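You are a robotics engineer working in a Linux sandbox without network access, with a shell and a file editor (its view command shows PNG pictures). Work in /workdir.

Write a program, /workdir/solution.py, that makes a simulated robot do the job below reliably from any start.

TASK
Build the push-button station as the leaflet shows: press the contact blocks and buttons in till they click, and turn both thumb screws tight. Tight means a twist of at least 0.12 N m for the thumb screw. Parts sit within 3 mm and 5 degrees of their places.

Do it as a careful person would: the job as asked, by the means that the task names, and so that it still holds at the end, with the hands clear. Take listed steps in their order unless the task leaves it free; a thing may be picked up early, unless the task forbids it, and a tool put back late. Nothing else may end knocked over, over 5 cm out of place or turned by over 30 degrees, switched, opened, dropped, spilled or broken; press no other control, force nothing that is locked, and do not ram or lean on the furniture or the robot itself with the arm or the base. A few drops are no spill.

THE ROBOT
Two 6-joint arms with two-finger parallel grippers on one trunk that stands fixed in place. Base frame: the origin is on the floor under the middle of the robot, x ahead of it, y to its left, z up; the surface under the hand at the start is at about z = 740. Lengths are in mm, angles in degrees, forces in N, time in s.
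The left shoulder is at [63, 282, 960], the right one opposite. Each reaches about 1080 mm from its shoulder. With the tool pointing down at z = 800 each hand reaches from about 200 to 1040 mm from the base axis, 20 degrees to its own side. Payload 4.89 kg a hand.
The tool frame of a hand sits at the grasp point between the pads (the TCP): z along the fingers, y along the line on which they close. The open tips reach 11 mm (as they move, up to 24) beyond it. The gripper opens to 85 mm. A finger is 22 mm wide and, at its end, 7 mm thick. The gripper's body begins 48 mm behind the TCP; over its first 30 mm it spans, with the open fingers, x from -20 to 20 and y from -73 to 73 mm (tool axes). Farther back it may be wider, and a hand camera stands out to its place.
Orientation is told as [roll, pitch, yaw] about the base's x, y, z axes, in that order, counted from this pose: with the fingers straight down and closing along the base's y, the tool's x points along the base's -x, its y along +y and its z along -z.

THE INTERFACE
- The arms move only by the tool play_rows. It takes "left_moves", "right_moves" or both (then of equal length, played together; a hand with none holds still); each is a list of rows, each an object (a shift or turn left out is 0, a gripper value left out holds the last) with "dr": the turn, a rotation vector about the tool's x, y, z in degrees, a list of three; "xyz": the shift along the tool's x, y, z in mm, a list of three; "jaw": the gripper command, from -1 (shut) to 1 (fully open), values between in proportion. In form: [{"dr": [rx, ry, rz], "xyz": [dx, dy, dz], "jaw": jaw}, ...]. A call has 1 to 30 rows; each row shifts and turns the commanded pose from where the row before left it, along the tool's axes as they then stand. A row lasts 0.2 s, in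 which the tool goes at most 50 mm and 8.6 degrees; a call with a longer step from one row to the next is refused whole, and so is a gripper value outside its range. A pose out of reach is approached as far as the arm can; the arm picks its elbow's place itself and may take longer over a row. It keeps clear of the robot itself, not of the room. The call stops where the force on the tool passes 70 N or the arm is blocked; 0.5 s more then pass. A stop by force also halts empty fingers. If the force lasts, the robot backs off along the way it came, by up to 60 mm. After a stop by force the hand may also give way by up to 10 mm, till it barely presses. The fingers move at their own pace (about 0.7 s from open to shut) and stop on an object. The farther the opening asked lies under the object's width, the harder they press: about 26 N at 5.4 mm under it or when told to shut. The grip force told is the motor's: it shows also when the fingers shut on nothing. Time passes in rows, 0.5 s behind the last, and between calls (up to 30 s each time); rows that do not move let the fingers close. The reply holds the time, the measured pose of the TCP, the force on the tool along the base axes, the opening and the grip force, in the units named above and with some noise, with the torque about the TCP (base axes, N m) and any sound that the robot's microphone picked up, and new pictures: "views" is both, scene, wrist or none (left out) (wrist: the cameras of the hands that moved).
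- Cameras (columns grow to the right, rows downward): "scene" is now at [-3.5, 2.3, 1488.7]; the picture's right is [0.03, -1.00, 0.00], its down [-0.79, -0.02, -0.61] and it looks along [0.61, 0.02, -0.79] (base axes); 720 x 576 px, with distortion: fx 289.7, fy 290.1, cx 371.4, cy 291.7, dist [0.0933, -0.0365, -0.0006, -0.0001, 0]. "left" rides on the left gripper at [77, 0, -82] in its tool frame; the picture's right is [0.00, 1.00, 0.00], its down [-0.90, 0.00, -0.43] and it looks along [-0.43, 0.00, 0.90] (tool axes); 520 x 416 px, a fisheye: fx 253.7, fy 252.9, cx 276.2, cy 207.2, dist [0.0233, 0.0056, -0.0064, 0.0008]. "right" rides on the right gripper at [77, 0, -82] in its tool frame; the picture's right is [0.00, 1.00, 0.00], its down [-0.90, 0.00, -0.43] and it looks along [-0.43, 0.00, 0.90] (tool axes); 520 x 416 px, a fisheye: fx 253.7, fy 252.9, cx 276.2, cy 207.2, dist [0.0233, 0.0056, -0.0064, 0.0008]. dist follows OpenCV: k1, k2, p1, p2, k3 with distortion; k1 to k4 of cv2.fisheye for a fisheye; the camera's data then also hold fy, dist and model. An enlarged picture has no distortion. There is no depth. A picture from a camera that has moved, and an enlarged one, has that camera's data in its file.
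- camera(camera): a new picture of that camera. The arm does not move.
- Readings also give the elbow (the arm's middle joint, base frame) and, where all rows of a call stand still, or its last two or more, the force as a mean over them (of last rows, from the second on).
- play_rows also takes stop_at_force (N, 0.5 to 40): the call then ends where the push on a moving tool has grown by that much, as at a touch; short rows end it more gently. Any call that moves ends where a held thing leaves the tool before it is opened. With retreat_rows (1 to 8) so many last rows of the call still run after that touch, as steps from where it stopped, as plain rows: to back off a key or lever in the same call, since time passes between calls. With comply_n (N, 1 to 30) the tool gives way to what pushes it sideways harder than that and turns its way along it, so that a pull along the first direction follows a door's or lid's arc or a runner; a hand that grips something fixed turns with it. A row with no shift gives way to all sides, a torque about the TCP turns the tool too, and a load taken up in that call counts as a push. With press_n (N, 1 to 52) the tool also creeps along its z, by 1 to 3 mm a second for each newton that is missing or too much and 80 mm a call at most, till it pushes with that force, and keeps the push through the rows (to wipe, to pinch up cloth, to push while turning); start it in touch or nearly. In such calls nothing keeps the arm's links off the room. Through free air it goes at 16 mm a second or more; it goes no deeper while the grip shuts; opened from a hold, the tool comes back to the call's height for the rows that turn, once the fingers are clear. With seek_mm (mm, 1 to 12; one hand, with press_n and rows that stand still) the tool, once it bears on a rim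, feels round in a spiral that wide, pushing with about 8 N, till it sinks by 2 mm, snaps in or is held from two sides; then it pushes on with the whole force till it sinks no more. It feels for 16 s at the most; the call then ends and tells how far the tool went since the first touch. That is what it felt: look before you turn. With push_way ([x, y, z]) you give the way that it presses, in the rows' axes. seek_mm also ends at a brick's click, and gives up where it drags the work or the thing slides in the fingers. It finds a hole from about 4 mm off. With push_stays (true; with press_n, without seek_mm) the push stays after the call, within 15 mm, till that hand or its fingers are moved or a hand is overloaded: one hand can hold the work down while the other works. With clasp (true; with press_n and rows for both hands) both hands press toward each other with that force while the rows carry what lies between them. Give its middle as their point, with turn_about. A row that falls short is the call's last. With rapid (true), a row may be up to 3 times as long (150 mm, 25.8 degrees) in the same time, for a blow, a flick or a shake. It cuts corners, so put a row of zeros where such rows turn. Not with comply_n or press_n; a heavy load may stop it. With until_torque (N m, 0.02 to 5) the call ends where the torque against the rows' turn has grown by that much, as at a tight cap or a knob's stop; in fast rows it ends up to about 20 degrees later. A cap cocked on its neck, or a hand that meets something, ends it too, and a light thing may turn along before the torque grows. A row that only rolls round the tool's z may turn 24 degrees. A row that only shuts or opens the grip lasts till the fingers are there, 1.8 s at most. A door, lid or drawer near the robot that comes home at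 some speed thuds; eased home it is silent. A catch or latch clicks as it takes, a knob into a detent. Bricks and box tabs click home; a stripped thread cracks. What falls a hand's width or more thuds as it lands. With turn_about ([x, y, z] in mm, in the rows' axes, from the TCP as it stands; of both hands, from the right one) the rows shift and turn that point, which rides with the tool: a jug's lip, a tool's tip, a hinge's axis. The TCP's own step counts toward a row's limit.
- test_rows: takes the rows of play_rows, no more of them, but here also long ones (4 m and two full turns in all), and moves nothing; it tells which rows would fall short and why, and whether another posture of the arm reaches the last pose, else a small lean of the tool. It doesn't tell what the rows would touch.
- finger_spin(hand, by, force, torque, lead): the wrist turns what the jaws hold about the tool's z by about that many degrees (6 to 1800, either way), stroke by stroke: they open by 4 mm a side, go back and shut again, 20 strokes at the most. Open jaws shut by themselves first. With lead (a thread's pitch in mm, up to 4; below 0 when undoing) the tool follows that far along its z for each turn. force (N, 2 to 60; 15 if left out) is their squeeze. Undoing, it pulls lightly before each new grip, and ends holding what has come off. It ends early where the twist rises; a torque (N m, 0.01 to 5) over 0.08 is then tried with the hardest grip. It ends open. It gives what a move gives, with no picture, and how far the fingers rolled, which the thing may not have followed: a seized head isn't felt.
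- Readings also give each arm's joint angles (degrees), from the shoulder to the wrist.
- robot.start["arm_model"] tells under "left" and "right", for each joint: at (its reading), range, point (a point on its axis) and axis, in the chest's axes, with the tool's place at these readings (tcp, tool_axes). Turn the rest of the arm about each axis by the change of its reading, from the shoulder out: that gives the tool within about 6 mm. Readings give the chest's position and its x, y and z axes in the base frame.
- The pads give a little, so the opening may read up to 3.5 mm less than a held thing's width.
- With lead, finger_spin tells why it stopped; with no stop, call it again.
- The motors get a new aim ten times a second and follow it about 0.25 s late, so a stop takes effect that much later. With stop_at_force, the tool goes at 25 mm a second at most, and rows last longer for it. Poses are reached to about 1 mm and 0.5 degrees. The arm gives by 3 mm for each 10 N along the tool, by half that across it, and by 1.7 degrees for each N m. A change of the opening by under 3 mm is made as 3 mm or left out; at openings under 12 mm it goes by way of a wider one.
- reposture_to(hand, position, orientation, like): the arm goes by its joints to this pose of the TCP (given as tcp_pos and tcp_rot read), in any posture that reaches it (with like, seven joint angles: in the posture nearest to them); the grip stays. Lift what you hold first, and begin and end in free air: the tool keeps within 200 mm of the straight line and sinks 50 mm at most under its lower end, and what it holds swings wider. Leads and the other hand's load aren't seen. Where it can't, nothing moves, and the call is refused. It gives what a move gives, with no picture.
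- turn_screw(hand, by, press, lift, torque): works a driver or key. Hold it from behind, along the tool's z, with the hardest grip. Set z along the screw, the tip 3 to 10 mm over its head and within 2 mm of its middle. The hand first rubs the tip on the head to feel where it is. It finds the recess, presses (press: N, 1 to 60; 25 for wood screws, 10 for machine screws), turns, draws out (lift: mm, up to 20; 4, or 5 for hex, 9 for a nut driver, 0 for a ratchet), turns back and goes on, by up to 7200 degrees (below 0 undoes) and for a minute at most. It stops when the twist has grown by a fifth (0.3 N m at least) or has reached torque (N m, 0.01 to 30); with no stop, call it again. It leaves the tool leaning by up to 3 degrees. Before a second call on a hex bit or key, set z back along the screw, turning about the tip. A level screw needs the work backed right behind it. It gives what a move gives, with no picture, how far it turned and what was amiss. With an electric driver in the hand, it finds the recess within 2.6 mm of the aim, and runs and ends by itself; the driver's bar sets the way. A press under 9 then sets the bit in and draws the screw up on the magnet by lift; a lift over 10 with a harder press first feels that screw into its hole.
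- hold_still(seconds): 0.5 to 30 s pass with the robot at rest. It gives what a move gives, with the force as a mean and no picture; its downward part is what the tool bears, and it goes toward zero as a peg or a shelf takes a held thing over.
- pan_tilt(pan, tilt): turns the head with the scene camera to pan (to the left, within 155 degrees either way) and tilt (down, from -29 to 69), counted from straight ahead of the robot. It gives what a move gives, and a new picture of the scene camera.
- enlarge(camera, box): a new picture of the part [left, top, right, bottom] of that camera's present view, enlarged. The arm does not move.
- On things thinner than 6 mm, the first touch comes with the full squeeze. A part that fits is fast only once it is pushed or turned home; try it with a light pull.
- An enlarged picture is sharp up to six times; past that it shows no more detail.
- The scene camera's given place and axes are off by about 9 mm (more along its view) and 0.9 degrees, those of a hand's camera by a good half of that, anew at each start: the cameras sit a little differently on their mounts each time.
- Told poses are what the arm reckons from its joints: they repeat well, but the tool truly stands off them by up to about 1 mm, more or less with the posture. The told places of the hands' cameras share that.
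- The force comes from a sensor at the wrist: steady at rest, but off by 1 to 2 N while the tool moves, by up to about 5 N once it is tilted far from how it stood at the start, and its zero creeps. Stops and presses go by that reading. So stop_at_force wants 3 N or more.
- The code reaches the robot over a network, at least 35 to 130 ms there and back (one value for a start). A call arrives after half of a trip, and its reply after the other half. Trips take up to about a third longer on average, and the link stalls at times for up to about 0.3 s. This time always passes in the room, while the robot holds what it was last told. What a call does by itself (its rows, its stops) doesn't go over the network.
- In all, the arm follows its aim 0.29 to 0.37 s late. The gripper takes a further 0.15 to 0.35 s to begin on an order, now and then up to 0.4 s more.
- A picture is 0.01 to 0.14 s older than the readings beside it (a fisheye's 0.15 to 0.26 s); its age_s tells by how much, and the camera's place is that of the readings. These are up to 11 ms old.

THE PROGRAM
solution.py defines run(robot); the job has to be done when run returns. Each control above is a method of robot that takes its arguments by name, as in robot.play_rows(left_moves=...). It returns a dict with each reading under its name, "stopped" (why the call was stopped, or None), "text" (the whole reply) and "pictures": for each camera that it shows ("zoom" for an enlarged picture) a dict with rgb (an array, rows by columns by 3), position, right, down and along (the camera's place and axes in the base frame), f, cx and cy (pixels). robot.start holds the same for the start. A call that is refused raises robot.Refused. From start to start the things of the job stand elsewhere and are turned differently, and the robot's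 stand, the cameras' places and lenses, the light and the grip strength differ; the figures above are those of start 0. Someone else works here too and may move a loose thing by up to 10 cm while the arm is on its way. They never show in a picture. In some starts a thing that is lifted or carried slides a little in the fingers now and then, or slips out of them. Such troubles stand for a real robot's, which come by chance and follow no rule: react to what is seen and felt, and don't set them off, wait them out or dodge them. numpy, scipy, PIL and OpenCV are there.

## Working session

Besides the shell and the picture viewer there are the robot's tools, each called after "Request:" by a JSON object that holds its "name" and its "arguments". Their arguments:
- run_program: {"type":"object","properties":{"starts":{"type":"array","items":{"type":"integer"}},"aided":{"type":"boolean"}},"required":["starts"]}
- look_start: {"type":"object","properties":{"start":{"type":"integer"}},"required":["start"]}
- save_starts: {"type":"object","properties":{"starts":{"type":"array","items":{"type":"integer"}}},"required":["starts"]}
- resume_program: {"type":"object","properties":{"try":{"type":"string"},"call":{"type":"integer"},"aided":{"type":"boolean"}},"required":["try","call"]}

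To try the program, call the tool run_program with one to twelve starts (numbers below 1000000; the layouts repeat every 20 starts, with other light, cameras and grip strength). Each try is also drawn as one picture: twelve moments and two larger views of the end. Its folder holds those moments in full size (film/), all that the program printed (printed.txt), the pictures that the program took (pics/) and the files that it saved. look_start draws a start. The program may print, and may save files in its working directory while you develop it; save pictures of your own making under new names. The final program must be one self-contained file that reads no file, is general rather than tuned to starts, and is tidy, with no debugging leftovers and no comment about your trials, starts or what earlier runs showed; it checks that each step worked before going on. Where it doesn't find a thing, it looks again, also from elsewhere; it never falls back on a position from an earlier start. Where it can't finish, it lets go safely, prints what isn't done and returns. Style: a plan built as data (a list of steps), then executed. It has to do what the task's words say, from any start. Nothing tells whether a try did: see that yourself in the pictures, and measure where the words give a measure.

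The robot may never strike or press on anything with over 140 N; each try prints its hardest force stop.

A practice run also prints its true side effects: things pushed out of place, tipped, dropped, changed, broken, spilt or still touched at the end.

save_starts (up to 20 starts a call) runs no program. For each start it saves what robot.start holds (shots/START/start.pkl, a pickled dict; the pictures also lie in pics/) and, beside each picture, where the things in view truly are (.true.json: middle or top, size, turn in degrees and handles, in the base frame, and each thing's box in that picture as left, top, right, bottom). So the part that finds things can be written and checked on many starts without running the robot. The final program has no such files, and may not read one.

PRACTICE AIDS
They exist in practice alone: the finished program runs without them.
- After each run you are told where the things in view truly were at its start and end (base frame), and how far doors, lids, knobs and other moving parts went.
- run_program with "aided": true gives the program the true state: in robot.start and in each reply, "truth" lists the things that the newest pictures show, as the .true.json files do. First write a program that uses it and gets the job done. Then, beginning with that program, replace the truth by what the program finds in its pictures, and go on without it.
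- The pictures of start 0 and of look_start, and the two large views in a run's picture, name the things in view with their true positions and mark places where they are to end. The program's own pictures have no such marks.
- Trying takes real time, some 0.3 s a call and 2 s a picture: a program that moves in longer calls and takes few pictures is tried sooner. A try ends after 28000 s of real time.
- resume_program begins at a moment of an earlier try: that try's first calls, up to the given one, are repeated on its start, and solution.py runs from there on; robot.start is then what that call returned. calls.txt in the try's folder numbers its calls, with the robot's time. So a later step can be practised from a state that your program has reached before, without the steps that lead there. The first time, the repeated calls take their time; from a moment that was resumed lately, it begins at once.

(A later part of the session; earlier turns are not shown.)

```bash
def _P(p): return f"{np.round(p.p,1).tolist()}/{np.round(turn_of(p.R),1).tolist()}"
def _T(t): return f"<{t.kind.name} {t.rest.grip} {np.round(t.middle,1).tolist()} y{t.pose.yaw:.1f} s{t.score:.2f}>"
def _F(x):
    if isinstance(x,Thing): return _T(x)
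    if isinstance(x,Pose): return _P(x)
    if isinstance(x,Hand): return x.side
    if isinstance(x,Kind): return x.name
    if isinstance(x,Step): return x.title
    if isinstance(x,(Bench,View)): return ''
    if isinstance(x,(float,np.floating)): return f'{x:.2f}'
    if isinstance(x,(list,tuple)): return '['+' '.join(_F(y) for y in x[:14])+']'
    return str(x)
def _wrap(owner,name,after=None,args=True):
    f=getattr(owner,name) if owner else globals()[name]
    def g(*a,**k):
        t=_tm.process_time(); r=f(*a,**k)
        _d(name,' '.join(_F(x) for x in a) if args else '','->',_F(r),after(a,r) if after else '',f'({_tm.process_time()-t:.1f}s)' if _tm.process_time()-t>1 else '')
        return r
    if owner: setattr(owner,name,g)
    else: globals()[name]=g
_call=Link.call
def _c(self,control,**k):
    _B['link']=self; r=_call(self,control,**k)
    if r.get('truth'): _B['truth']=r['truth']
    ex={a:b for a,b in r.items() if b and not a.startswith(('clock','text','pictures','truth','chest','head','left_','right_','left joints','right joints','taken','every','stopped in','left hand would','right hand would'))}
    if control=='test_rows' and 'short' in r['text']: _d('  test',r['text'][:150])
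    if ex: _d('  ',control,{a:(b[:110] if isinstance(b,str) else b) for a,b in ex.items()})
    return r
Link.call=_c
_vi=View.__init__
def _v(self,picture,camera,tint,covers=()):
    _vi(self,picture,camera,tint,covers); b=_B.get('bench')
    self.rec=dict(n=len(_views),jpg=cv2.imencode('.png',picture['rgb'][...,::-1])[1],f=picture['f'],cx=picture['cx'],cy=picture['cy'],cam=(camera.p,camera.R),tint=tint,
      covers=[s.points for s in covers],truth=_B.get('truth'),clock=_B['link'].readings['clock'],fits=[],who=_sys._getframe(2).f_code.co_name,
      hands={h.side:((h.pose.p,h.pose.R),h.opening,(h.load.kind.name,h.load.rest.grip,h.load.pose.p,h.load.pose.R) if h.load else None) for h in b.hands},fitted=len(b.fitted))
    _views.append(self.rec); _d('  view',self.rec['n'],self.rec['who'])
View.__init__=_v
_lk=likeness
def likeness(view,thing,covers=()):
    s=_lk(view,thing,covers); view.rec['fits'].append((thing.kind.name,thing.rest.grip,thing.pose.p,thing.pose.R,s)); return s
_bi=Bench.__init__
def _b(self,*a): _B['bench']=self; _bi(self,*a)
Bench.__init__=_b
_wrap(Bench,'survey',lambda a,r:' '.join(_T(t) for t in a[0].things)+f' clutter {len(a[0].clutter)}')
_wrap(Bench,'measure'); _wrap(Bench,'calibrate',lambda a,r:_P(a[1].mount)); _wrap(Bench,'pick'); _wrap(Bench,'hand_over'); _wrap(Bench,'set_down')
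_wrap(Head,'correct',lambda a,r:_P(a[0].error),False)
_wrap(Hand,'take',lambda a,r:f'{a[0].opening} {_P(a[0].load.pose)}'); _wrap(Hand,'check_load',lambda a,r:_P(a[0].load.pose)+f" s{max(f[4] for f in a[1].rec['fits']):.2f}")
_wrap(Hand,'feel',lambda a,r:np.round(a[0].pose.p-a[1].p,1)); _wrap(Hand,'press',lambda a,r:np.round(a[0].pose.p,1))
_wrap(None,'sight_station',lambda a,r:f"s{a[2].rec['fits'][-1][4]:.2f}"); _wrap(None,'misfit'); _wrap(None,'insert'); _wrap(None,'carry_out')
_print=print
def print(*a): _d('!!',*a); _print(*a)
_run=run
def run(robot):
    try: _run(robot)
    except Exception: _d(_tb.format_exc()); _print('CRASH',_tb.format_exc()[-600:])
    finally: _pk.dump(_views,open('views.pkl','wb'))
E
cat > build.sh <<'E'
#!/bin/bash
# build.sh [final|extra files]
cd /workdir/dev
if [ "$1" = final ]; then cat p[0-9]_*.py > ../solution.py; else cat p[0-9]_*.py hook.py "$@" > ../solution.py; fi
cd .. && python3 -c "import solution" && wc -l solution.py
E
chmod +x build.sh; cat > x_short.py <<'E'
PLAN[:]=PLAN[:3]+PLAN[-1:]; ATTEMPTS=2
_bi2=Bench.__init__
def _b2(self,robot,parts): _bi2(self,robot,[GREEN_BLOCK]*3+[RED_BLOCK,LID,SCREW,SCREW,GREEN_BUTTON,BLUE_BUTTON,WHITE_BUTTON,MUSHROOM])
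Bench.__init__=_b2
E
./build.sh x_short.py
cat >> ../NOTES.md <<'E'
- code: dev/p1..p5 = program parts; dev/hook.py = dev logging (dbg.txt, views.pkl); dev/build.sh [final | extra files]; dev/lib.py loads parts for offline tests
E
```

```text
1480 solution.py
```

Request:
{"name": "run_program", "arguments": {"starts": [0], "aided": true}}

```text
start 0: the program ran to its end; ended at 46 s after 22 calls; force stops 0; side effects: none; picture: runs/016_start0/film.png
truly, at the start (base frame, mm): station base middle [569.0, 43.0, 762.0], turned 98.0 degrees; station lid middle [722.0, -23.0, 753.0], turned 63.0 degrees; contact block middle [398.0, 67.0, 747.0], turned 76.0 degrees; push button middle [483.0, 2.0, 756.0], turned 165.0 degrees; contact block middle [390.0, 140.0, 747.0], turned 94.0 degrees; push button middle [593.0, -217.0, 756.0], turned -136.0 degrees; contact block middle [532.0, 277.0, 747.0], turned -151.0 degrees; push button middle [699.0, -268.0, 756.0], turned 133.0 degrees; contact block middle [444.0, 257.0, 747.0], turned 6.0 degrees; mushroom button middle [450.0, -248.0, 762.0], turned -17.0 degrees; thumb screw middle [769.0, 222.0, 759.0], turned 100.0 degrees; thumb screw middle [777.0, 173.0, 759.0], turned 100.0 degrees; screw stand middle [773.0, 198.0, 750.0], turned -80.0 degrees; stick box middle [440.0, -525.0, 754.0], turned -90.0 degrees
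truly, at the end (base frame, mm): station base middle [569.0, 43.0, 762.0], turned 98.0 degrees; station lid middle [722.0, -23.0, 753.0], turned 63.0 degrees; contact block middle [398.0, 67.0, 747.0], turned 76.0 degrees; push button middle [483.0, 2.0, 756.0], turned 165.0 degrees; contact block middle [390.0, 140.0, 747.0], turned 94.0 degrees; push button middle [593.0, -217.0, 756.0], turned -136.0 degrees; contact block middle [532.0, 277.0, 747.0], turned -151.0 degrees; push button middle [699.0, -268.0, 756.0], turned 133.0 degrees; contact block middle [444.0, 257.0, 747.0], turned 6.0 degrees; mushroom button middle [450.0, -248.0, 762.0], turned -17.0 degrees; thumb screw middle [769.0, 222.0, 759.0], turned 100.0 degrees; thumb screw middle [777.0, 173.0, 759.0], turned 100.0 degrees
finding the parts: the station is not where it was seen
finding the parts: the station is not where it was seen
Not done: finding the parts, setting the base within reach, first green contact block
```

```bash
cd /workdir && cut -c1-1100 runs/016*/dbg.txt
```

```text
   6.6   view 0 survey
   6.6 survey  -> None <leaflet None [898.8, -1.2, 872.5] y-90.3 s0.86> <lid top [728.8, -13.6, 753.0] y63.3 s0.66> <green block side [393.7, 142.3, 747.0] y95.4 s0.88> <green block side [400.6, 68.8, 747.0] y77.8 s0.85> <green button top [487.9, 9.2, 769.9] y0.0 s0.79> <green block side [532.4, 283.8, 747.0] y29.1 s0.69> <mushroom button top [456.7, -241.6, 777.2] y0.0 s0.92> <red block side [440.7, 263.9, 747.0] y7.8 s0.79> <blue button top [599.8, -209.3, 769.9] y0.0 s0.81> <screw stand None [796.5, 212.2, 750.0] y99.7 s0.54> <white button top [706.7, -259.6, 769.9] y0.0 s0.72> <thumb screw top [782.3, 183.3, 767.0] y0.0 s0.96> <thumb screw top [773.0, 232.6, 767.0] y0.0 s0.86> <station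 top [572.4, 60.1, 751.0] y99.0 s0.94> clutter 416 (3.2s)
  13.7   view 1 measure
  13.7 !! finding the parts: the station is not where it was seen
  20.6   view 2 survey
  20.6 survey  -> None <leaflet None [898.8, -1.3, 872.5] y-90.3 s0.86> <lid top [728.8, -13.6, 753.0] y63.3 s0.66> <green block side [393.8, 142.3, 747.0] y95.3 s0.88> <green block side [400.6, 68.7, 747.0] y77.8 s0.85> <green button top [487.9, 9.2, 769.9] y0.0 s0.79> <green block side [532.4, 283.7, 747.0] y29.1 s0.69> <mushroom button top [456.8, -241.7, 777.2] y0.0 s0.93> <red block side [440.7, 263.9, 747.0] y5.7 s0.78> <blue button top [599.8, -209.4, 769.9] y0.0 s0.81> <screw stand None [796.4, 212.2, 750.0] y99.7 s0.54> <white button top [706.7, -259.6, 769.9] y0.0 s0.71> <thumb screw top [782.3, 183.2, 767.0] y0.0 s0.95> <thumb screw top [773.0, 232.5, 767.0] y0.0 s0.86> <station top [572.4, 60.1, 751.0] y99.0 s0.94> clutter 412 (4.1s)
  28.6   view 3 measure
  28.6 measure  left <station top [572.4, 60.1, 751.0] y99.0 s0.94> 40 -> [<station top [564.7, 53.3, 751.0] y98.1 s0.43> ]  (1.1s)
  33.0   view 4 measure
  33.0 measure  left <station top [564.7, 53.3, 751.0] y98.1 s0.43> 40 -> [<station top [564.3, 49.1, 751.0] y99.1 s0.47> ]  (1.6s)
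  40.9   view 5 measure
  40.9 !! finding the parts: the station is not where it was seen
  40.9 carry_out  finding the parts -> False  (13.4s)
  46.4 carry_out  taking the hands away -> True  
  46.4 !! Not done: finding the parts, setting the base within reach, first green contact block
```

```bash
cd /workdir && ls dev runs && wc -l dev/p*.py && cat dev/build.sh dev/hook.py dev/x_short.py dev/lib.py
```

```text
dev:
P_base.pkl
build.sh
bundle.py
devutil.py
e1.py
e2.py
e3.py
explib.py
hook.py
lib.py
measure1.py
measure2.py
measure3.py
measure4.py
mont.py
p1_vision.py
p2_parts.py
p3_robot.py
p4_bench.py
p5_job.py
t1.py
t2.py
x_short.py

runs:
002_start0
003_start0
004_start0
005_start0
006_start0
007_start1
007_start15
007_start2
007_start3
007_start4
007_start8
008_start0
009_start0
010_start0
011_start0
012_start0
013_start0
014_start0
015_start0
016_start0
  339 dev/p1_vision.py
  280 dev/p2_parts.py
  238 dev/p3_robot.py
  296 dev/p4_bench.py
  260 dev/p5_job.py
 1413 total
#!/bin/bash
# build.sh [final|extra files]
cd /workdir/dev
if [ "$1" = final ]; then cat p[0-9]_*.py > ../solution.py; else cat p[0-9]_*.py hook.py "$@" > ../solution.py; fi
cd .. && python3 -c "import solution" && wc -l solution.py


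# ================= dev only =================
import pickle as _pk, time as _tm, traceback as _tb, sys as _sys
_log=open('dbg.txt','w'); _B={}; _views=[]
def _d(*a):
    b=_B.get('link'); _log.write(f"{b.readings['clock'] if b else 0:6.1f} "+' '.join(map(str,a))+'\n'); _log.flush()
def _P(p): return f"{np.round(p.p,1).tolist()}/{np.round(turn_of(p.R),1).tolist()}"
def _T(t): return f"<{t.kind.name} {t.rest.grip} {np.round(t.middle,1).tolist()} y{t.pose.yaw:.1f} s{t.score:.2f}>"
def _F(x):
    if isinstance(x,Thing): return _T(x)
    if isinstance(x,Pose): return _P(x)
    if isinstance(x,Hand): return x.side
    if isinstance(x,Kind): return x.name
    if isinstance(x,Step): return x.title
    if isinstance(x,(Bench,View)): return ''
    if isinstance(x,(float,np.floating)): return f'{x:.2f}'
    if isinstance(x,(list,tuple)): return '['+' '.join(_F(y) for y in x[:14])+']'
    return str(x)
def _wrap(owner,name,after=None,args=True):
    f=getattr(owner,name) if owner else globals()[name]
    def g(*a,**k):
        t=_tm.process_time(); r=f(*a,**k)
        _d(name,' '.join(_F(x) for x in a) if args else '','->',_F(r),after(a,r) if after else '',f'({_tm.process_time()-t:.1f}s)' if _tm.process_time()-t>1 else '')
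        return r
    if owner: setattr(owner,name,g)
    else: globals()[name]=g
_call=Link.call
def _c(self,control,**k):
    _B['link']=self; r=_call(self,control,**k)
    if r.get('truth'): _B['truth']=r['truth']
    ex={a:b for a,b in r.items() if b and not a.startswith(('clock','text','pictures','truth','chest','head','left_','right_','left joints','right joints','taken','every','stopped in','left hand would','right hand would'))}
    if control=='test_rows' and 'short' in r['text']: _d('  test',r['text'][:150])
    if ex: _d('  ',control,{a:(b[:110] if isinstance(b,str) else b) for a,b in ex.items()})
    return r
Link.call=_c
_vi=View.__init__
def _v(self,picture,camera,tint,covers=()):
    _vi(self,picture,camera,tint,covers); b=_B.get('bench')
    self.rec=dict(n=len(_views),jpg=cv2.imencode('.png',picture['rgb'][...,::-1])[1],f=picture['f'],cx=picture['cx'],cy=picture['cy'],cam=(camera.p,camera.R),tint=tint,
      covers=[s.points for s in covers],truth=_B.get('truth'),clock=_B['link'].readings['clock'],fits=[],who=_sys._getframe(2).f_code.co_name,
      hands={h.side:((h.pose.p,h.pose.R),h.opening,(h.load.kind.name,h.load.rest.grip,h.load.pose.p,h.load.pose.R) if h.load else None) for h in b.hands},fitted=len(b.fitted))
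    _views.append(self.rec); _d('  view',self.rec['n'],self.rec['who'])
View.__init__=_v
_lk=likeness
def likeness(view,thing,covers=()):
    s=_lk(view,thing,covers); view.rec['fits'].append((thing.kind.name,thing.rest.grip,thing.pose.p,thing.pose.R,s)); return s
_bi=Bench.__init__
def _b(self,*a): _B['bench']=self; _bi(self,*a)
Bench.__init__=_b
_wrap(Bench,'survey',lambda a,r:' '.join(_T(t) for t in a[0].things)+f' clutter {len(a[0].clutter)}')
_wrap(Bench,'measure'); _wrap(Bench,'calibrate',lambda a,r:_P(a[1].mount)); _wrap(Bench,'pick'); _wrap(Bench,'hand_over'); _wrap(Bench,'set_down')
_wrap(Head,'correct',lambda a,r:_P(a[0].error),False)
_wrap(Hand,'take',lambda a,r:f'{a[0].opening} {_P(a[0].load.pose)}'); _wrap(Hand,'check_load',lambda a,r:_P(a[0].load.pose)+f" s{max(f[4] for f in a[1].rec['fits']):.2f}")
_wrap(Hand,'feel',lambda a,r:np.round(a[0].pose.p-a[1].p,1)); _wrap(Hand,'press',lambda a,r:np.round(a[0].pose.p,1))
_wrap(None,'sight_station',lambda a,r:f"s{a[2].rec['fits'][-1][4]:.2f}"); _wrap(None,'misfit'); _wrap(None,'insert'); _wrap(None,'carry_out')
_print=print
def print(*a): _d('!!',*a); _print(*a)
_run=run
def run(robot):
    try: _run(robot)
    except Exception: _d(_tb.format_exc()); _print('CRASH',_tb.format_exc()[-600:])
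    finally: _pk.dump(_views,open('views.pkl','wb'))
PLAN[:]=PLAN[:3]+PLAN[-1:]; ATTEMPTS=2
_bi2=Bench.__init__
def _b2(self,robot,parts): _bi2(self,robot,[GREEN_BLOCK]*3+[RED_BLOCK,LID,SCREW,SCREW,GREEN_BUTTON,BLUE_BUTTON,WHITE_BUTTON,MUSHROOM])
Bench.__init__=_b2
"""dev: executes the program parts in one namespace"""
import pickle, glob, json, time, os
from PIL import Image
_D='/workdir/dev/'
for _f in sorted(glob.glob(_D+'p[0-9]_*.py')): exec(compile(open(_f).read(),_f,'exec'))
def campose(p):
    A=np.column_stack([p['right'],p['down'],p['along']]); U,_,V=np.linalg.svd(A)
    return Pose(p['position'],U@V)
def draw(view, shapes, covers=(), size=None, r=1):
    im=np.clip(view.rgb*170/view.light,0,255).astype(np.uint8).copy()
    for sh in shapes:
        l=outline(view,sh,covers,spacing=4)
        for u,v in view.project(l.points): cv2.circle(im,(int(round(u)),int(round(v))),r,(255,0,255),-1)
    return im if size is None else cv2.resize(im,(size,int(size*im.shape[0]/im.shape[1])),interpolation=cv2.INTER_AREA)
def classes(view):
    cols=dict(green=(0,200,0),red=(230,0,0),blue=(0,0,255),yellow=(240,220,0),table=(150,110,70))
    im=sum(view.maps[k][...,None]*np.array(c) for k,c in cols.items())
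    im=im+(view.maps['grey']-view.maps['black']-view.maps['white']).clip(0,1)[...,None]*110+view.maps['white'][...,None]*255
    return im.clip(0,255).astype(np.uint8)
def sheet(ims,cols,out='/workdir/pics/m.png'):
    h=max(i.shape[0] for i in ims); w=max(i.shape[1] for i in ims)
    W=np.zeros((h*((len(ims)+cols-1)//cols),w*cols,3),np.uint8)
    for k,i in enumerate(ims): W[k//cols*h:k//cols*h+i.shape[0],k%cols*w:k%cols*w+i.shape[1]]=i
    Image.fromarray(W).save(out)
```

```bash
cd /workdir && cat dev/p1_vision.py
```

```text
"""Builds the push-button station: contact blocks, lid, thumb screws, buttons.

The scene camera finds the parts, a hand camera measures them by fitting their outlines, and every
part is lined up in a picture that shows it together with its place. Units: mm, degrees, N.
"""
import functools
import itertools
from collections import Counter, namedtuple

import cv2
import numpy as np
from scipy import ndimage
from scipy.optimize import least_squares
from scipy.spatial import ConvexHull, cKDTree
from scipy.spatial.transform import Rotation

# ---------------------------------------------------------------- geometry

TABLE = 740.0
X, Y, Z = np.eye(3)
FINGERS_DOWN = np.diag([-1.0, 1.0, -1.0])


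def turn(vector):
    return Rotation.from_rotvec(np.array(vector, float), degrees=True).as_matrix()


def turn_of(matrix):
    return Rotation.from_matrix(matrix).as_rotvec(degrees=True)


def wrap(angle, period=360.0):
    return (angle + period / 2) % period - period / 2


def bearing(vector):
    return float(np.degrees(np.arctan2(vector[1], vector[0])))


def length(vector):
    return float(np.linalg.norm(vector))


class Pose:
    """A place p and axes R (columns). pose @ other chains poses; pose(points) maps points."""

    def __init__(self, p=(0, 0, 0), R=None):
        self.p = np.array(p, float)
        self.R = np.eye(3) if R is None else np.array(R, float)

    def __call__(self, points):
        return np.asarray(points, float) @ self.R.T + self.p

    def __matmul__(self, other):
        return Pose(self(other.p), self.R @ other.R)

    def inverse(self):
        return Pose(-self.R.T @ self.p, self.R.T)

    def shifted(self, by):
        return Pose(self.p + by, self.R)

    @property
    def yaw(self):
        """Heading of the pose, read from its y axis, which stays level in all poses used here."""
        return float(wrap(bearing(self.R[:, 1]) - 90))


def level(x, y, z, yaw=0.0):
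    return Pose((x, y, z), turn(Z * yaw))


def tool_axes(yaw, tilt=0.0):
    """Fingers down, then tilted about their closing line (above 0 lifts the camera) and turned."""
    return turn(Z * yaw) @ turn(Y * tilt) @ FINGERS_DOWN


# ---------------------------------------------------------------- shapes

class Solid:
    """A convex piece of a shape. With a colour its outline is looked for; if it hides, it covers others."""

    def __init__(self, colour, points, hides=True, planes=None, bore=False):
        self.colour, self.points, self.bore = colour, np.array(points, float), bore
        self.flat = planes is None and np.linalg.matrix_rank(self.points - self.points[0], tol=1e-6) < 3
        self.hides = hides and not self.flat and not bore
        if planes is None and not self.flat:
            planes = np.unique(ConvexHull(self.points).equations.round(5), axis=0)
        self.planes = planes

    def at(self, pose):
        planes = None
        if not self.flat:
            normals = self.planes[:, :3] @ pose.R.T
            planes = np.column_stack([normals, self.planes[:, 3] - normals @ pose.p])
        return Solid(self.colour, pose(self.points), self.hides, planes, self.bore)

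    def distance(self, points):
        """About how far points lie outside the solid (below 0: inside)."""
        return (points @ self.planes[:, :3].T + self.planes[:, 3]).max(axis=1)

    def skin(self):
        """Points spread over the surface."""
        low, high = self.points.min(axis=0), self.points.max(axis=0)
        spacing = 6.0 if length(high - low) < 300 else 10.0
        ticks = [np.linspace(a, b, int((b - a) / spacing) + 2) for a, b in zip(low, high)]
        points = np.array(list(itertools.product(*ticks)))
        return np.vstack([self.points[::2], points[np.abs(self.distance(points) + 1.5) < 2.5]])

    def crossed(self, eye, points, grown, beyond):
        """Which of the sight lines from eye to the points (or on beyond them) pass through the solid."""
        start = self.planes[:, :3] @ eye + self.planes[:, 3] - grown
        rate = (points - eye) @ self.planes[:, :3].T
        when = -start / np.where(np.abs(rate) < 1e-9, 1e-9, rate)
        enter = np.where(rate < 0, when, 0).max(axis=1)
        leave = np.where(rate >= 0, when, np.inf if beyond else 1).min(axis=1)
        return enter < (leave if beyond else np.minimum(leave, 1))


def box(xs, ys, zs):
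    return list(itertools.product(xs, ys, zs))


def both(half, middle=0.0):
    return middle - half, middle + half


def drum(*rings, x=0.0, sides=36):
    """Corner points of an upright round body, given as rings of (diameter, height)."""
    angles = np.linspace(0, 2 * np.pi, sides, endpoint=False)
    return [(x + d / 2 * np.cos(a), d / 2 * np.sin(a), z) for d, z in rings for a in angles]


def placed(shape, pose):
    return [solid.at(pose) for solid in shape]


# ---------------------------------------------------------------- pictures

TABLE_TINT = np.array([1.0, 0.9, 0.72])
EDGE_MIX = {"green": (-1, 1, 0), "red": (1, -1, 0), "blue": (-1, 0, 1), "yellow": (0, 1, -1),
            "grey": (-1, 0, 0.8), "white": (-0.5, 0, 1), "black": (-0.4, -0.4, -0.2)}


def ramp(values, low, high):
    return np.clip((values - low) / (high - low), 0, 1).astype(np.float32)


def sample(image, uv):
    uv = np.asarray(uv)
    return ndimage.map_coordinates(image, [uv[..., 1], uv[..., 0]], order=1, mode="nearest")


def table_tint(rgb):
    """The colour of the table top in a picture that shows much of it."""
    pixels = cv2.blur(rgb, (5, 5))[::3, ::3].reshape(-1, 3).astype(float) + 1
    ratios = pixels / pixels[:, :1]
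    near = (np.abs(ratios - TABLE_TINT).max(axis=1) < 0.14) & (pixels[:, 1] > 0.4 * np.median(pixels[:, 1]))
    return np.median(ratios[near], axis=0) if near.mean() > 0.03 else TABLE_TINT


class View:
    """An enlarged picture (no distortion) with its camera's pose: x right, y down, z along."""

    def __init__(self, picture, camera, tint, covers=()):
        self.camera, self.covers = camera, list(covers)
        self.f, self.centre = picture["f"], np.array([picture["cx"], picture["cy"]])
        self.rgb = (picture["rgb"] * (TABLE_TINT / tint)).astype(np.float32)
        self.size = np.array(self.rgb.shape[1::-1])
        soft = cv2.GaussianBlur(self.rgb, (0, 0), 1.2) / TABLE_TINT.astype(np.float32)
        r, g, b = np.log(soft + 4).transpose(2, 0, 1)
        plain = (np.abs(r - g) < 0.08) & (np.abs(b - g) < 0.1) & (g > np.percentile(g, 80) - 0.9)
        self.light = float(np.exp(np.median(g[plain]) if plain.mean() > 0.02 else np.percentile(g, 85)))
        shade = g - np.log(self.light)
        self.maps = {"green": ramp(g - np.maximum(r, b - 0.15), 0.22, 0.42),
                     "red": ramp(r - g, 0.45, 0.75),
                     "blue": ramp(b - np.maximum(r, g), 0.45, 0.7),
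                     "yellow": ramp(np.minimum(r, g) - b, 0.3, 0.6) * (1 - ramp(g - r, 0.15, 0.35))}
        neutral = 1 - np.max(list(self.maps.values()), axis=0)
        self.maps["black"] = neutral * ramp(-shade, 0.6, 1.0)
        self.maps["grey"] = np.maximum(neutral * ramp(b - r, 0.045, 0.13), self.maps["black"])
        self.maps["white"] = self.maps["grey"] * ramp(shade, -0.7, -0.4)
        self.maps["table"] = neutral - self.maps["grey"]
        self.edges = {}

    def edge_image(self, colour):
        if colour not in self.edges:
            mixed = self.rgb @ np.array(EDGE_MIX[colour], np.float32) / self.light
            self.edges[colour] = cv2.GaussianBlur(mixed, (0, 0), 1.0)
        return self.edges[colour]

    def project(self, points, camera=None):
        camera = camera or self.camera
        local = (np.asarray(points, float) - camera.p) @ camera.R
        return self.centre + self.f * local[..., :2] / np.maximum(local[..., 2:], 1.0)

    def on_level(self, uv, z):
        offset = (np.asarray(uv, float) - self.centre) / self.f
        rays = np.concatenate([offset, np.ones_like(offset[..., :1])], axis=-1) @ self.camera.R.T
        return self.camera.p + rays * (z - self.camera.p[2]) / np.minimum(rays[..., 2:], -0.05)

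    def scale(self, point):
        """Pixels to the mm at that point."""
        return self.f / max(float((point - self.camera.p) @ self.camera.R[:, 2]), 1.0)

    def shows(self, uv, margin=0):
        return ((uv >= margin) & (uv <= self.size - 1 - margin)).all(axis=-1)


Outline = namedtuple("Outline", "points normals colours pieces")


def rim(view, solid, spacing):
    """Points along a solid's outline in the picture, with the outward direction at each."""
    if solid.bore:
        lower, upper = np.split(solid.points, 2)
        outward = upper - upper.mean(axis=0)
        corners = np.where((np.sum(outward * (view.camera.p - upper), axis=1) > 0)[:, None], upper, lower)
    else:
        order = cv2.convexHull(view.project(solid.points).astype(np.float32), returnPoints=False).ravel()
        corners = solid.points[order]
    uv = view.project(corners)
    sides = np.roll(uv, -1, axis=0) - uv
    spans = np.linalg.norm(sides, axis=1) + 1e-9
    ends = np.cumsum(spans)
    count = int(np.clip(ends[-1] / spacing, 12, 400))
    along = (np.arange(count) + 0.5) * ends[-1] / count
    k = np.searchsorted(ends, along)
    share = 1 - (ends[k] - along) / spans[k]
    points = corners[k] + (np.roll(corners, -1, axis=0) - corners)[k] * share[:, None]
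    normals = sides[k][:, ::-1] * [1, -1] / spans[k][:, None]
    normals *= np.sign(np.sum(normals * (view.project(points) - uv.mean(axis=0))))
    return points, normals


def outline(view, shape, covers=(), spacing=6.0):
    """The visible stretches of a placed shape's outlines."""
    eye, found = view.camera.p, []
    for index, solid in enumerate(shape):
        if solid.colour is None:
            continue
        points, normals = rim(view, solid, spacing)
        seen = view.shows(view.project(points), 3)
        for other in shape:
            if other is solid or other.flat or other.bore or not seen.any():
                continue
            if other.colour == solid.colour and not (solid.flat or solid.bore):
                seen &= ~other.crossed(eye, points, 0.1, True)
            elif other.hides:
                seen &= ~other.crossed(eye, points, -0.15, False)
        for other in itertools.chain(view.covers, covers):
            if other.hides and seen.any():
                seen &= ~other.crossed(eye, points, 0.0, False)
        found.append((points[seen], normals[seen], np.full(seen.sum(), solid.colour), np.full(seen.sum(), index)))
    return Outline(*(np.concatenate(column) for column in zip(*found)))


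def find_edges(view, line, reach):
    """For each outline point the nearby place where its colour ends, and how clear that edge is."""
    uv = view.project(line.points)
    steps = np.arange(-int(reach) - 2, int(reach) + 3)
    across = line.normals[:, ::-1] * [1, -1]
    probes = (uv[:, None, None] + line.normals[:, None, None] * steps[None, :, None, None]
              + across[:, None, None] * np.array([-2.0, 0.0, 2.0])[None, None, :, None])
    profile = np.zeros(probes.shape[:2])
    for colour in set(line.colours):
        chosen = line.colours == colour
        profile[chosen] = sample(view.edge_image(colour), probes[chosen]).mean(axis=2)
    drop = profile[:, :-2] - profile[:, 2:]
    steps = steps[1:-1]
    peak = (drop[:, 1:-1] >= drop[:, :-2]) & (drop[:, 1:-1] >= drop[:, 2:])
    merit = np.where(peak, drop[:, 1:-1], 0) * np.exp(-0.5 * (steps[1:-1] / reach) ** 2)
    best, rows = merit.argmax(axis=1) + 1, np.arange(len(uv))
    left, top, right = drop[rows, best - 1], drop[rows, best], drop[rows, best + 1]
    shift = steps[best] + np.clip(0.5 * (right - left) / np.maximum(2 * top - left - right, 1e-6), -0.5, 0.5)
    return uv + line.normals * shift[:, None], ramp(top, 0.006, 0.03) * (merit.max(axis=1, initial=0) > 0)


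def nudged(pose, change, axes):
    """The pose after a shift (first three) and a turn about its own origin (last three) along these axes."""
    return Pose(pose.p + axes @ change[:3], turn(axes @ change[3:]) @ pose.R)


ON_TABLE = (10, 10, 0, 0, 0, 20)
ON_LEVEL = (10, 10, 1, 0, 0, 20)


def fit(view, shape, pose, free=ON_TABLE, axes=np.eye(3), covers=(), reach=3.0):
    """Moves a shape till its outline lies on the picture's edges.

    free tells how far it is expected to shift along and turn about the axes (0: not at all).
    """
    free = np.array(free, float)
    loose, change = free > 0, np.zeros(6)
    scale = view.scale(pose.p)
    for span in np.maximum(np.array([1, 1, 0.6, 0.35, 0.2, 0.1]) * reach * scale, 3):
        now = nudged(pose, change, axes)
        line = outline(view, placed(shape, now), covers)
        if len(line.points) < 10:
            return pose
        edges, clear = find_edges(view, line, span)
        local = now.inverse()(line.points)

        def misses(trial):
            return np.sum((view.project(nudged(pose, trial, axes)(local)) - edges) * line.normals, axis=1)

        for _ in range(4):
            miss = misses(change)
            slopes = np.column_stack([(misses(change + 0.01 * unit) - miss) / 0.01 for unit in np.eye(6)[loose]])
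            weight = clear / (1 + (miss / max(0.25 * span, 0.7)) ** 2) ** 2 * 0.25
            normal = slopes.T @ (slopes * weight[:, None]) + np.diag(free[loose] ** -2)
            change[loose] -= np.linalg.solve(normal, slopes.T @ (weight * miss) + change[loose] / free[loose] ** 2)
    return nudged(pose, change, axes)


def contrast(view, line, shifts, depth):
    """How much of its colour lies just inside each outline point and not just outside, for each shift."""
    uv = view.project(line.points[None] + np.asarray(shifts)[:, None])
    result = np.zeros(uv.shape[:2], np.float32)
    for colour in set(line.colours):
        chosen = line.colours == colour
        for sign in (-1, 1):
            at = np.clip(np.rint(uv[:, chosen] + sign * depth * line.normals[chosen]), 0, view.size - 1).astype(int)
            result[:, chosen] -= sign * view.maps[colour][at[..., 1], at[..., 0]]
    return result


def search(view, shape, poses, radius, covers=(), step=1.5, plane=(X, Y)):
    """Each pose shifted in the plane by up to radius to where it matches best: (score, pose), best first."""
    ticks = np.arange(-int(radius / step), int(radius / step) + 1) * step
    shifts = np.array([(a, b) for a in ticks for b in ticks if np.hypot(a, b) <= radius]) @ np.array(plane)
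    found = []
    for pose in poses:
        scale = view.scale(pose.p)
        line = outline(view, placed(shape, pose), covers, spacing=1.7 * step * scale)
        if len(line.points) >= 10:
            scores = sum(contrast(view, line, shifts, k * max(step * scale, 1.5)).mean(axis=1) for k in (1, 2)) / 2
            found.append((float(scores.max()), pose.shifted(shifts[scores.argmax()])))
    return sorted(found, key=lambda match: -match[0])
```

```bash
cd /workdir && cat dev/p2_parts.py
```

```text
# ---------------------------------------------------------------- the parts

FLOOR, RIM, DECK = 4.0, 22.0, 48.0
SEATS = (-63.0, -21.0, 21.0, 63.0)
HOLES = (-102.0, 102.0)
SIDES = (-1, 1)

Grip = namedtuple("Grip", "tips width")
Rest = namedtuple("Rest", "grip pose period")


class Kind:
    """A sort of thing.

    shape: its solids, with z up from the middle of its foot; the first one is what gives it away.
    rests: the ways it can lie on the table, with the grip that suits and its period about the vertical.
    grips: by name, where the finger tips go and how wide it is there.
    """

    def __init__(self, name, shape, rests, grips=None, patch=None):
        self.name, self.shape, self.rests, self.grips = name, shape, rests, grips
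        self.colour, self.middle = shape[0].colour, shape[0].points.mean(axis=0)
        self.patch = patch or tuple(np.ptp(shape[0].points, axis=0)[:2])
        self.oblong = self.patch[0] > 1.5 * self.patch[1]
        self.skin = np.vstack([solid.skin() for solid in shape if solid.hides])


class Thing:
    def __init__(self, kind, pose, rest=None, score=0.0):
        self.kind, self.pose, self.rest, self.score = kind, pose, rest or kind.rests[0], score

    @property
    def shape(self):
        return placed(self.kind.shape, self.pose)

    @property
    def skin(self):
        return self.pose(self.kind.skin)

    @property
    def middle(self):
        return self.pose(self.kind.middle)

    def near(self, point, within):
        return np.linalg.norm(self.skin - point, axis=1).min() < within


def from_top(height, width, yaw=90):
    return Grip(Pose(Z * height, tool_axes(yaw)), width)


def from_side(height, depth, width):
    return Grip(Pose((depth, 0, height), turn(Y * -90) @ FINGERS_DOWN), width)


def from_below(height, width):
    return Grip(Pose(Z * height, turn(Y * 180) @ FINGERS_DOWN), width)


def resting(grip, shape, lean, period=360):
    points = np.vstack([solid.points for solid in shape]) @ turn(lean).T
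    return Rest(grip, Pose(Z * -points[:, 2].min(), turn(lean)), period)


def block(colour):
    shape = [Solid(colour, box(both(5.8), both(14.8), (0,)) + box(both(7), both(16), (1.2, 25))),
             Solid("black", box(both(3), both(4), (25, 28)))]
    rests = [resting("side", shape, Y * 90), Rest("top", Pose(), 180), resting("end", shape, X * 90)]
    grips = {"top": from_top(13, 14), "side": from_side(12.5, 4, 32),
             "end": Grip(Pose((0, 4, 14), turn(X * -90) @ tool_axes(90)), 14)}
    return Kind(colour + " block", shape, rests, grips, patch=(27, 27))


BARREL = Solid("black", drum((20, 0), (22, 1), (22, 14)))


def button(colour):
    shape = [Solid(colour, drum((25, 22.5), (25, 31.5), (23, 32.7), (12, 33))),
             Solid("black", drum((30, 14), (30, 19.5))), BARREL, Solid(None, drum((30, 19.5), (30, 21.5), (28, 22.5)))]
    rests = [Rest("top", Pose(), 0), resting("side", shape, Y * 90), resting("end", shape, Y * 180, 0)]
    grips = {"top": from_top(24, 25), "side": from_side(9, 7, 30), "end": from_below(10, 22)}
    return Kind(colour + " button", shape, rests, grips)


def mushroom():
    shape = [Solid("red", drum((34, 28), (40, 30), (40, 37), (36, 41), (22, 43.3), (8, 44))),
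             Solid("black", drum((30, 14), (30, 22))), BARREL, Solid(None, drum((18, 22), (18, 28)))]
    rests = [Rest("top", Pose(), 0), resting("side", shape, Y * 73), resting("end", shape, Y * 180, 0)]
    grips = {"top": from_top(28, 39.5), "side": from_side(10, 6, 30), "end": from_below(10, 22)}
    return Kind("mushroom button", shape, rests, grips)


def screw():
    shape = [Solid("black", drum((17.7, 16), (17.7, 30))), Solid("grey", drum((5, 0), (5, 16), sides=12))]
    rests = [Rest("top", Pose(Z * 4), 0), resting("side", shape, Y * 90), resting("side", shape, Y * 68),
             resting("end", shape, Y * 180, 0)]
    grips = {"top": from_top(20, 17.7), "side": from_side(9.5, 3, 17.7), "end": from_below(11, 5)}
    return Kind("thumb screw", shape, rests, grips)


def lid():
    shape = [Solid("yellow", box(both(115), both(29), (0, 26)), hides=False),
             Solid(None, box(both(115), both(29), (0, 22)))]
    for x, colour in zip(SEATS, ("green", "blue", "white", "red")):
        shape.append(Solid(colour, box(both(15, x), (-26, -19), (26.01,))))
        shape.append(Solid("grey", drum((22.8, 22.2), (22.8, 26), x=x), bore=True))
    shape += [Solid("grey", drum((6.2, 22.2), (6.2, 26), x=x, sides=16), bore=True) for x in HOLES]
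    return Kind("lid", shape, [Rest("top", Pose(), 360)], {"top": from_top(8, 58, 0)})


def base():
    shape = [Solid("grey", box(both(115), both(29), (0, RIM)), hides=False),
             Solid("grey", [(-x, y, z + 12) for y, z, x in drum((15, 115), (15, 128), (9, 132), sides=12)])]
    for end, hole in zip(SIDES, HOLES):
        shape += [Solid(None, box(both(115), (26.5 * end, 29 * end), (0, RIM))),
                  Solid("grey", box((94.5 * end, 110 * end), both(12), (FLOOR, 43.4))),
                  Solid("black", drum((5.7, 43.41), x=hole, sides=16))]
        shape += [Solid("grey", box((100.5 * end, 112.7 * end), (15.5 * side, 26 * side), (FLOOR, 29))
                        + box((103.5 * end, 109.7 * end), (18.5 * side, 23 * side), (34,))) for side in SIDES]
    for x, colour in zip(SEATS, ("green", "green", "green", "red")):
        shape.append(Solid(colour, box(both(6, x), both(14), (FLOOR,))))
        for side in SIDES:
            shape += [Solid(None, box((x + 7.3 * side, x + 10 * side), both(12), (FLOOR - 1, FLOOR + 4))),
                      Solid(None, box(both(5, x), (16.3 * side, 19 * side), (FLOOR - 1, FLOOR + 4)))]
    return Kind("base", shape, [Rest("top", Pose(), 360)], {"top": Grip(Pose((-1, 0, 4), tool_axes(0)), 58)})


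GREEN_BLOCK, RED_BLOCK = block("green"), block("red")
GREEN_BUTTON, BLUE_BUTTON, WHITE_BUTTON = button("green"), button("blue"), button("white")
MUSHROOM, SCREW, LID, BASE = mushroom(), screw(), lid(), base()
STAND = Kind("screw stand", [Solid("white", box(both(45), both(20), (0, 20)))], [Rest(None, Pose(), 180)])
LEAFLET = Kind("leaflet", [Solid("white", box(both(210), (0, 2), (0,)) + box(both(210), (135, 137), (265,)))],
               [Rest(None, Pose(), 360)])


def tip_of(opening):
    """How far the finger tips stand beyond the TCP."""
    return float(np.sqrt(57.5 ** 2 - (opening / 2 - 5.7) ** 2) - 33.2)


@functools.lru_cache(maxsize=None)
def fingers(opening):
    """The two fingers in the tool frame."""
    tip, half = tip_of(opening), opening / 2
    shape = []
    for side in SIDES:
        def slab(width, inner, outer, z):
            return box(both(width), (side * inner, side * outer), (z,))
        shape += [Solid(None, slab(11, half, half + 7.5, tip) + slab(11, half, half + 7.5, tip - 38)),
                  Solid(None, slab(8, half + 7, half + 14, tip - 16) + slab(8, half + 7, half + 14, tip - 38)),
                  Solid(None, slab(19.5, half + 2, half + 14, tip - 38) + slab(19.5, half + 2, half + 32, tip - 51)
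                        + slab(19.5, 4, half + 32, -52))]
    return shape


BODY = [Solid(None, box(both(20), both(48), (-48, -78))),
        Solid(None, drum((86, -78), (90, -190), sides=12)),
        Solid(None, drum((125, -190), (125, -310), sides=12)),
        Solid(None, box((20, 98), both(20), (-112, -72)))]


# ---------------------------------------------------------------- finding things

CELL = 3.0
SURE = 0.42
EXPLAINED_BY = {"white": ("white", "grey", "black"), "black": ("grey", "black")}

Area = namedtuple("Area", "cells usable")


def area_between(low, high, edge=None):
    """A grid of table points between two corners; usable are those within the table's edge."""
    cells = np.stack(np.meshgrid(*(np.arange(a, b, CELL) for a, b in zip(low, high)), indexing="ij"), axis=-1)
    usable = np.ones(cells.shape[:2], bool) if edge is None else (cells @ edge[:, :2].T + edge[:, 2]).max(axis=-1) < 0
    return Area(cells, usable)


def laid_out(view, image, area, height):
    """A map of the picture laid out on the area, as if all it shows lay at this height."""
    uv = view.project(np.dstack([area.cells, np.full(area.usable.shape, TABLE + height)])).astype(np.float32)
    return cv2.remap(image, uv, None, cv2.INTER_LINEAR, borderMode=cv2.BORDER_CONSTANT) * area.usable


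def silhouette(view, solids, margin):
    mask = np.zeros(view.size[::-1], np.uint8)
    for solid in solids:
        hull = cv2.convexHull(np.clip(view.project(solid.points), -1e4, 1e4).astype(np.int32))
        cv2.fillConvexPoly(mask, hull, 1)
        cv2.polylines(mask, [hull], True, 1, min(1 + 2 * int(margin * view.scale(solid.points[0])), 99))
    return mask


def patches(view, kind, area, known, count):
    """Up to count places, as (point, heading), that show a patch of the kind's colour and size."""
    explained = [solid for thing in known for solid in thing.shape
                 if thing.kind is LEAFLET or solid.colour in EXPLAINED_BY.get(kind.colour, (kind.colour,))]
    height = kind.rests[0].pose(kind.middle)[2]
    plan = laid_out(view, view.maps[kind.colour] * (1 - silhouette(view, explained + view.covers, 3)), area, height)
    half = np.array(kind.patch) / 2
    ticks = np.arange(-int(length(half) / CELL) - 6, int(length(half) / CELL) + 7) * CELL
    offsets = np.stack(np.meshgrid(ticks, ticks, indexing="ij"), axis=-1)
    yaws, answers = np.arange(0, 180 if kind.oblong else 1, 6), []
    for yaw in yaws:
        outside = (np.abs(offsets @ turn(Z * yaw)[:2, :2]) - half).max(axis=-1)
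        inner, ring = outside < 0, (outside > 6) & (outside < 15)
        kernel = (inner / inner.sum() - ring / ring.sum()).astype(np.float32)
        answers.append(cv2.filter2D(plan, -1, kernel, borderType=cv2.BORDER_CONSTANT))
    best, found = np.max(answers, axis=0), []
    while len(found) < count and best.max() > 0.14:
        cell = np.unravel_index(best.argmax(), best.shape)
        found.append((np.append(area.cells[cell], TABLE + height), yaws[np.argmax([a[cell] for a in answers])]))
        best[np.linalg.norm(area.cells - area.cells[cell], axis=-1) < 1.5 * half[1] + 8] = 0
    return found


def likeness(view, thing, covers=()):
    """From about 0 (nothing there) to 1: how well the picture shows this thing at its pose."""
    scale = view.scale(thing.middle)
    line = outline(view, thing.shape, covers, spacing=max(scale, 2))
    if len(line.points) < 10:
        return 0.0
    depths = max(scale, 1.5), max(2.5 * scale, 3)
    return float(np.mean([contrast(view, line, [(0, 0, 0)], depth) for depth in depths]))


def refitted(view, thing, covers=(), free=ON_TABLE, reach=3.0):
    free = free[:5] + (free[5] * bool(thing.rest.period),)
    thing = Thing(thing.kind, fit(view, thing.kind.shape, thing.pose, free, covers=covers, reach=reach), thing.rest)
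    thing.score = likeness(view, thing, covers)
    return thing


def identify(view, kind, point, yaw, covers):
    """The rest and pose of this kind that best match a patch; its usual rest wins a close call."""
    pixel, matches = view.project(point), []
    benefit = 0.2 / max(view.scale(point), 1)

    def merit(thing):
        return thing.score + benefit * (thing.rest is kind.rests[0])

    for rest in kind.rests:
        if kind.oblong:
            yaws = [yaw + half + off for half in range(0, rest.period, 180) for off in (-3, 0, 3)]
        else:
            yaws = np.arange(0, max(rest.period, 1), 15)
        middle = view.on_level(pixel, TABLE + rest.pose(kind.middle)[2])
        poses = [level(0, 0, TABLE, angle) @ rest.pose for angle in yaws]
        poses = [pose.shifted(middle - pose(kind.middle)) for pose in poses]
        found = search(view, kind.shape, poses, 9 if kind.oblong else 6, covers)
        matches += [Thing(kind, pose, rest, score) for score, pose in found[:4]]
    best = sorted(matches, key=merit, reverse=True)[:5]
    return max((refitted(view, thing, covers) for thing in best if merit(thing) > 0.7 * merit(best[0])),
               key=merit, default=Thing(kind, Pose(point)))


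def find(view, wanted, area, known=(), covers=(), doubts=()):
    """The things that show within the area beside those known. wanted tells how many of each kind.

    doubts are things that were looked for closely in vain; a match there is taken last.
    """
    wanted, found = Counter(wanted), []

    def merit(thing):
        return thing.score - 0.3 * sum(doubt.kind is thing.kind and length(doubt.middle - thing.middle) < 20 for doubt in doubts)

    for kind in list(wanted):
        rivals = [other for other in wanted if (other.colour, other.oblong) == (kind.colour, kind.oblong)]
        if not wanted[kind]:
            continue
        others, options = [*known, *found], []
        for point, yaw in patches(view, kind, area, others, sum(wanted[rival] for rival in rivals) + 1 + len(doubts)):
            near = [*covers, *(solid for thing in others if thing.near(point, 45) for solid in thing.shape)]
            options.append(max((identify(view, rival, point, yaw, near) for rival in rivals), key=merit))
        for thing in sorted(options, key=merit, reverse=True):
            if thing.score > SURE and wanted[thing.kind] and all(length(thing.middle - other.middle) > 15 for other in found):
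                wanted[thing.kind] -= 1
                found.append(thing)
    return found
```

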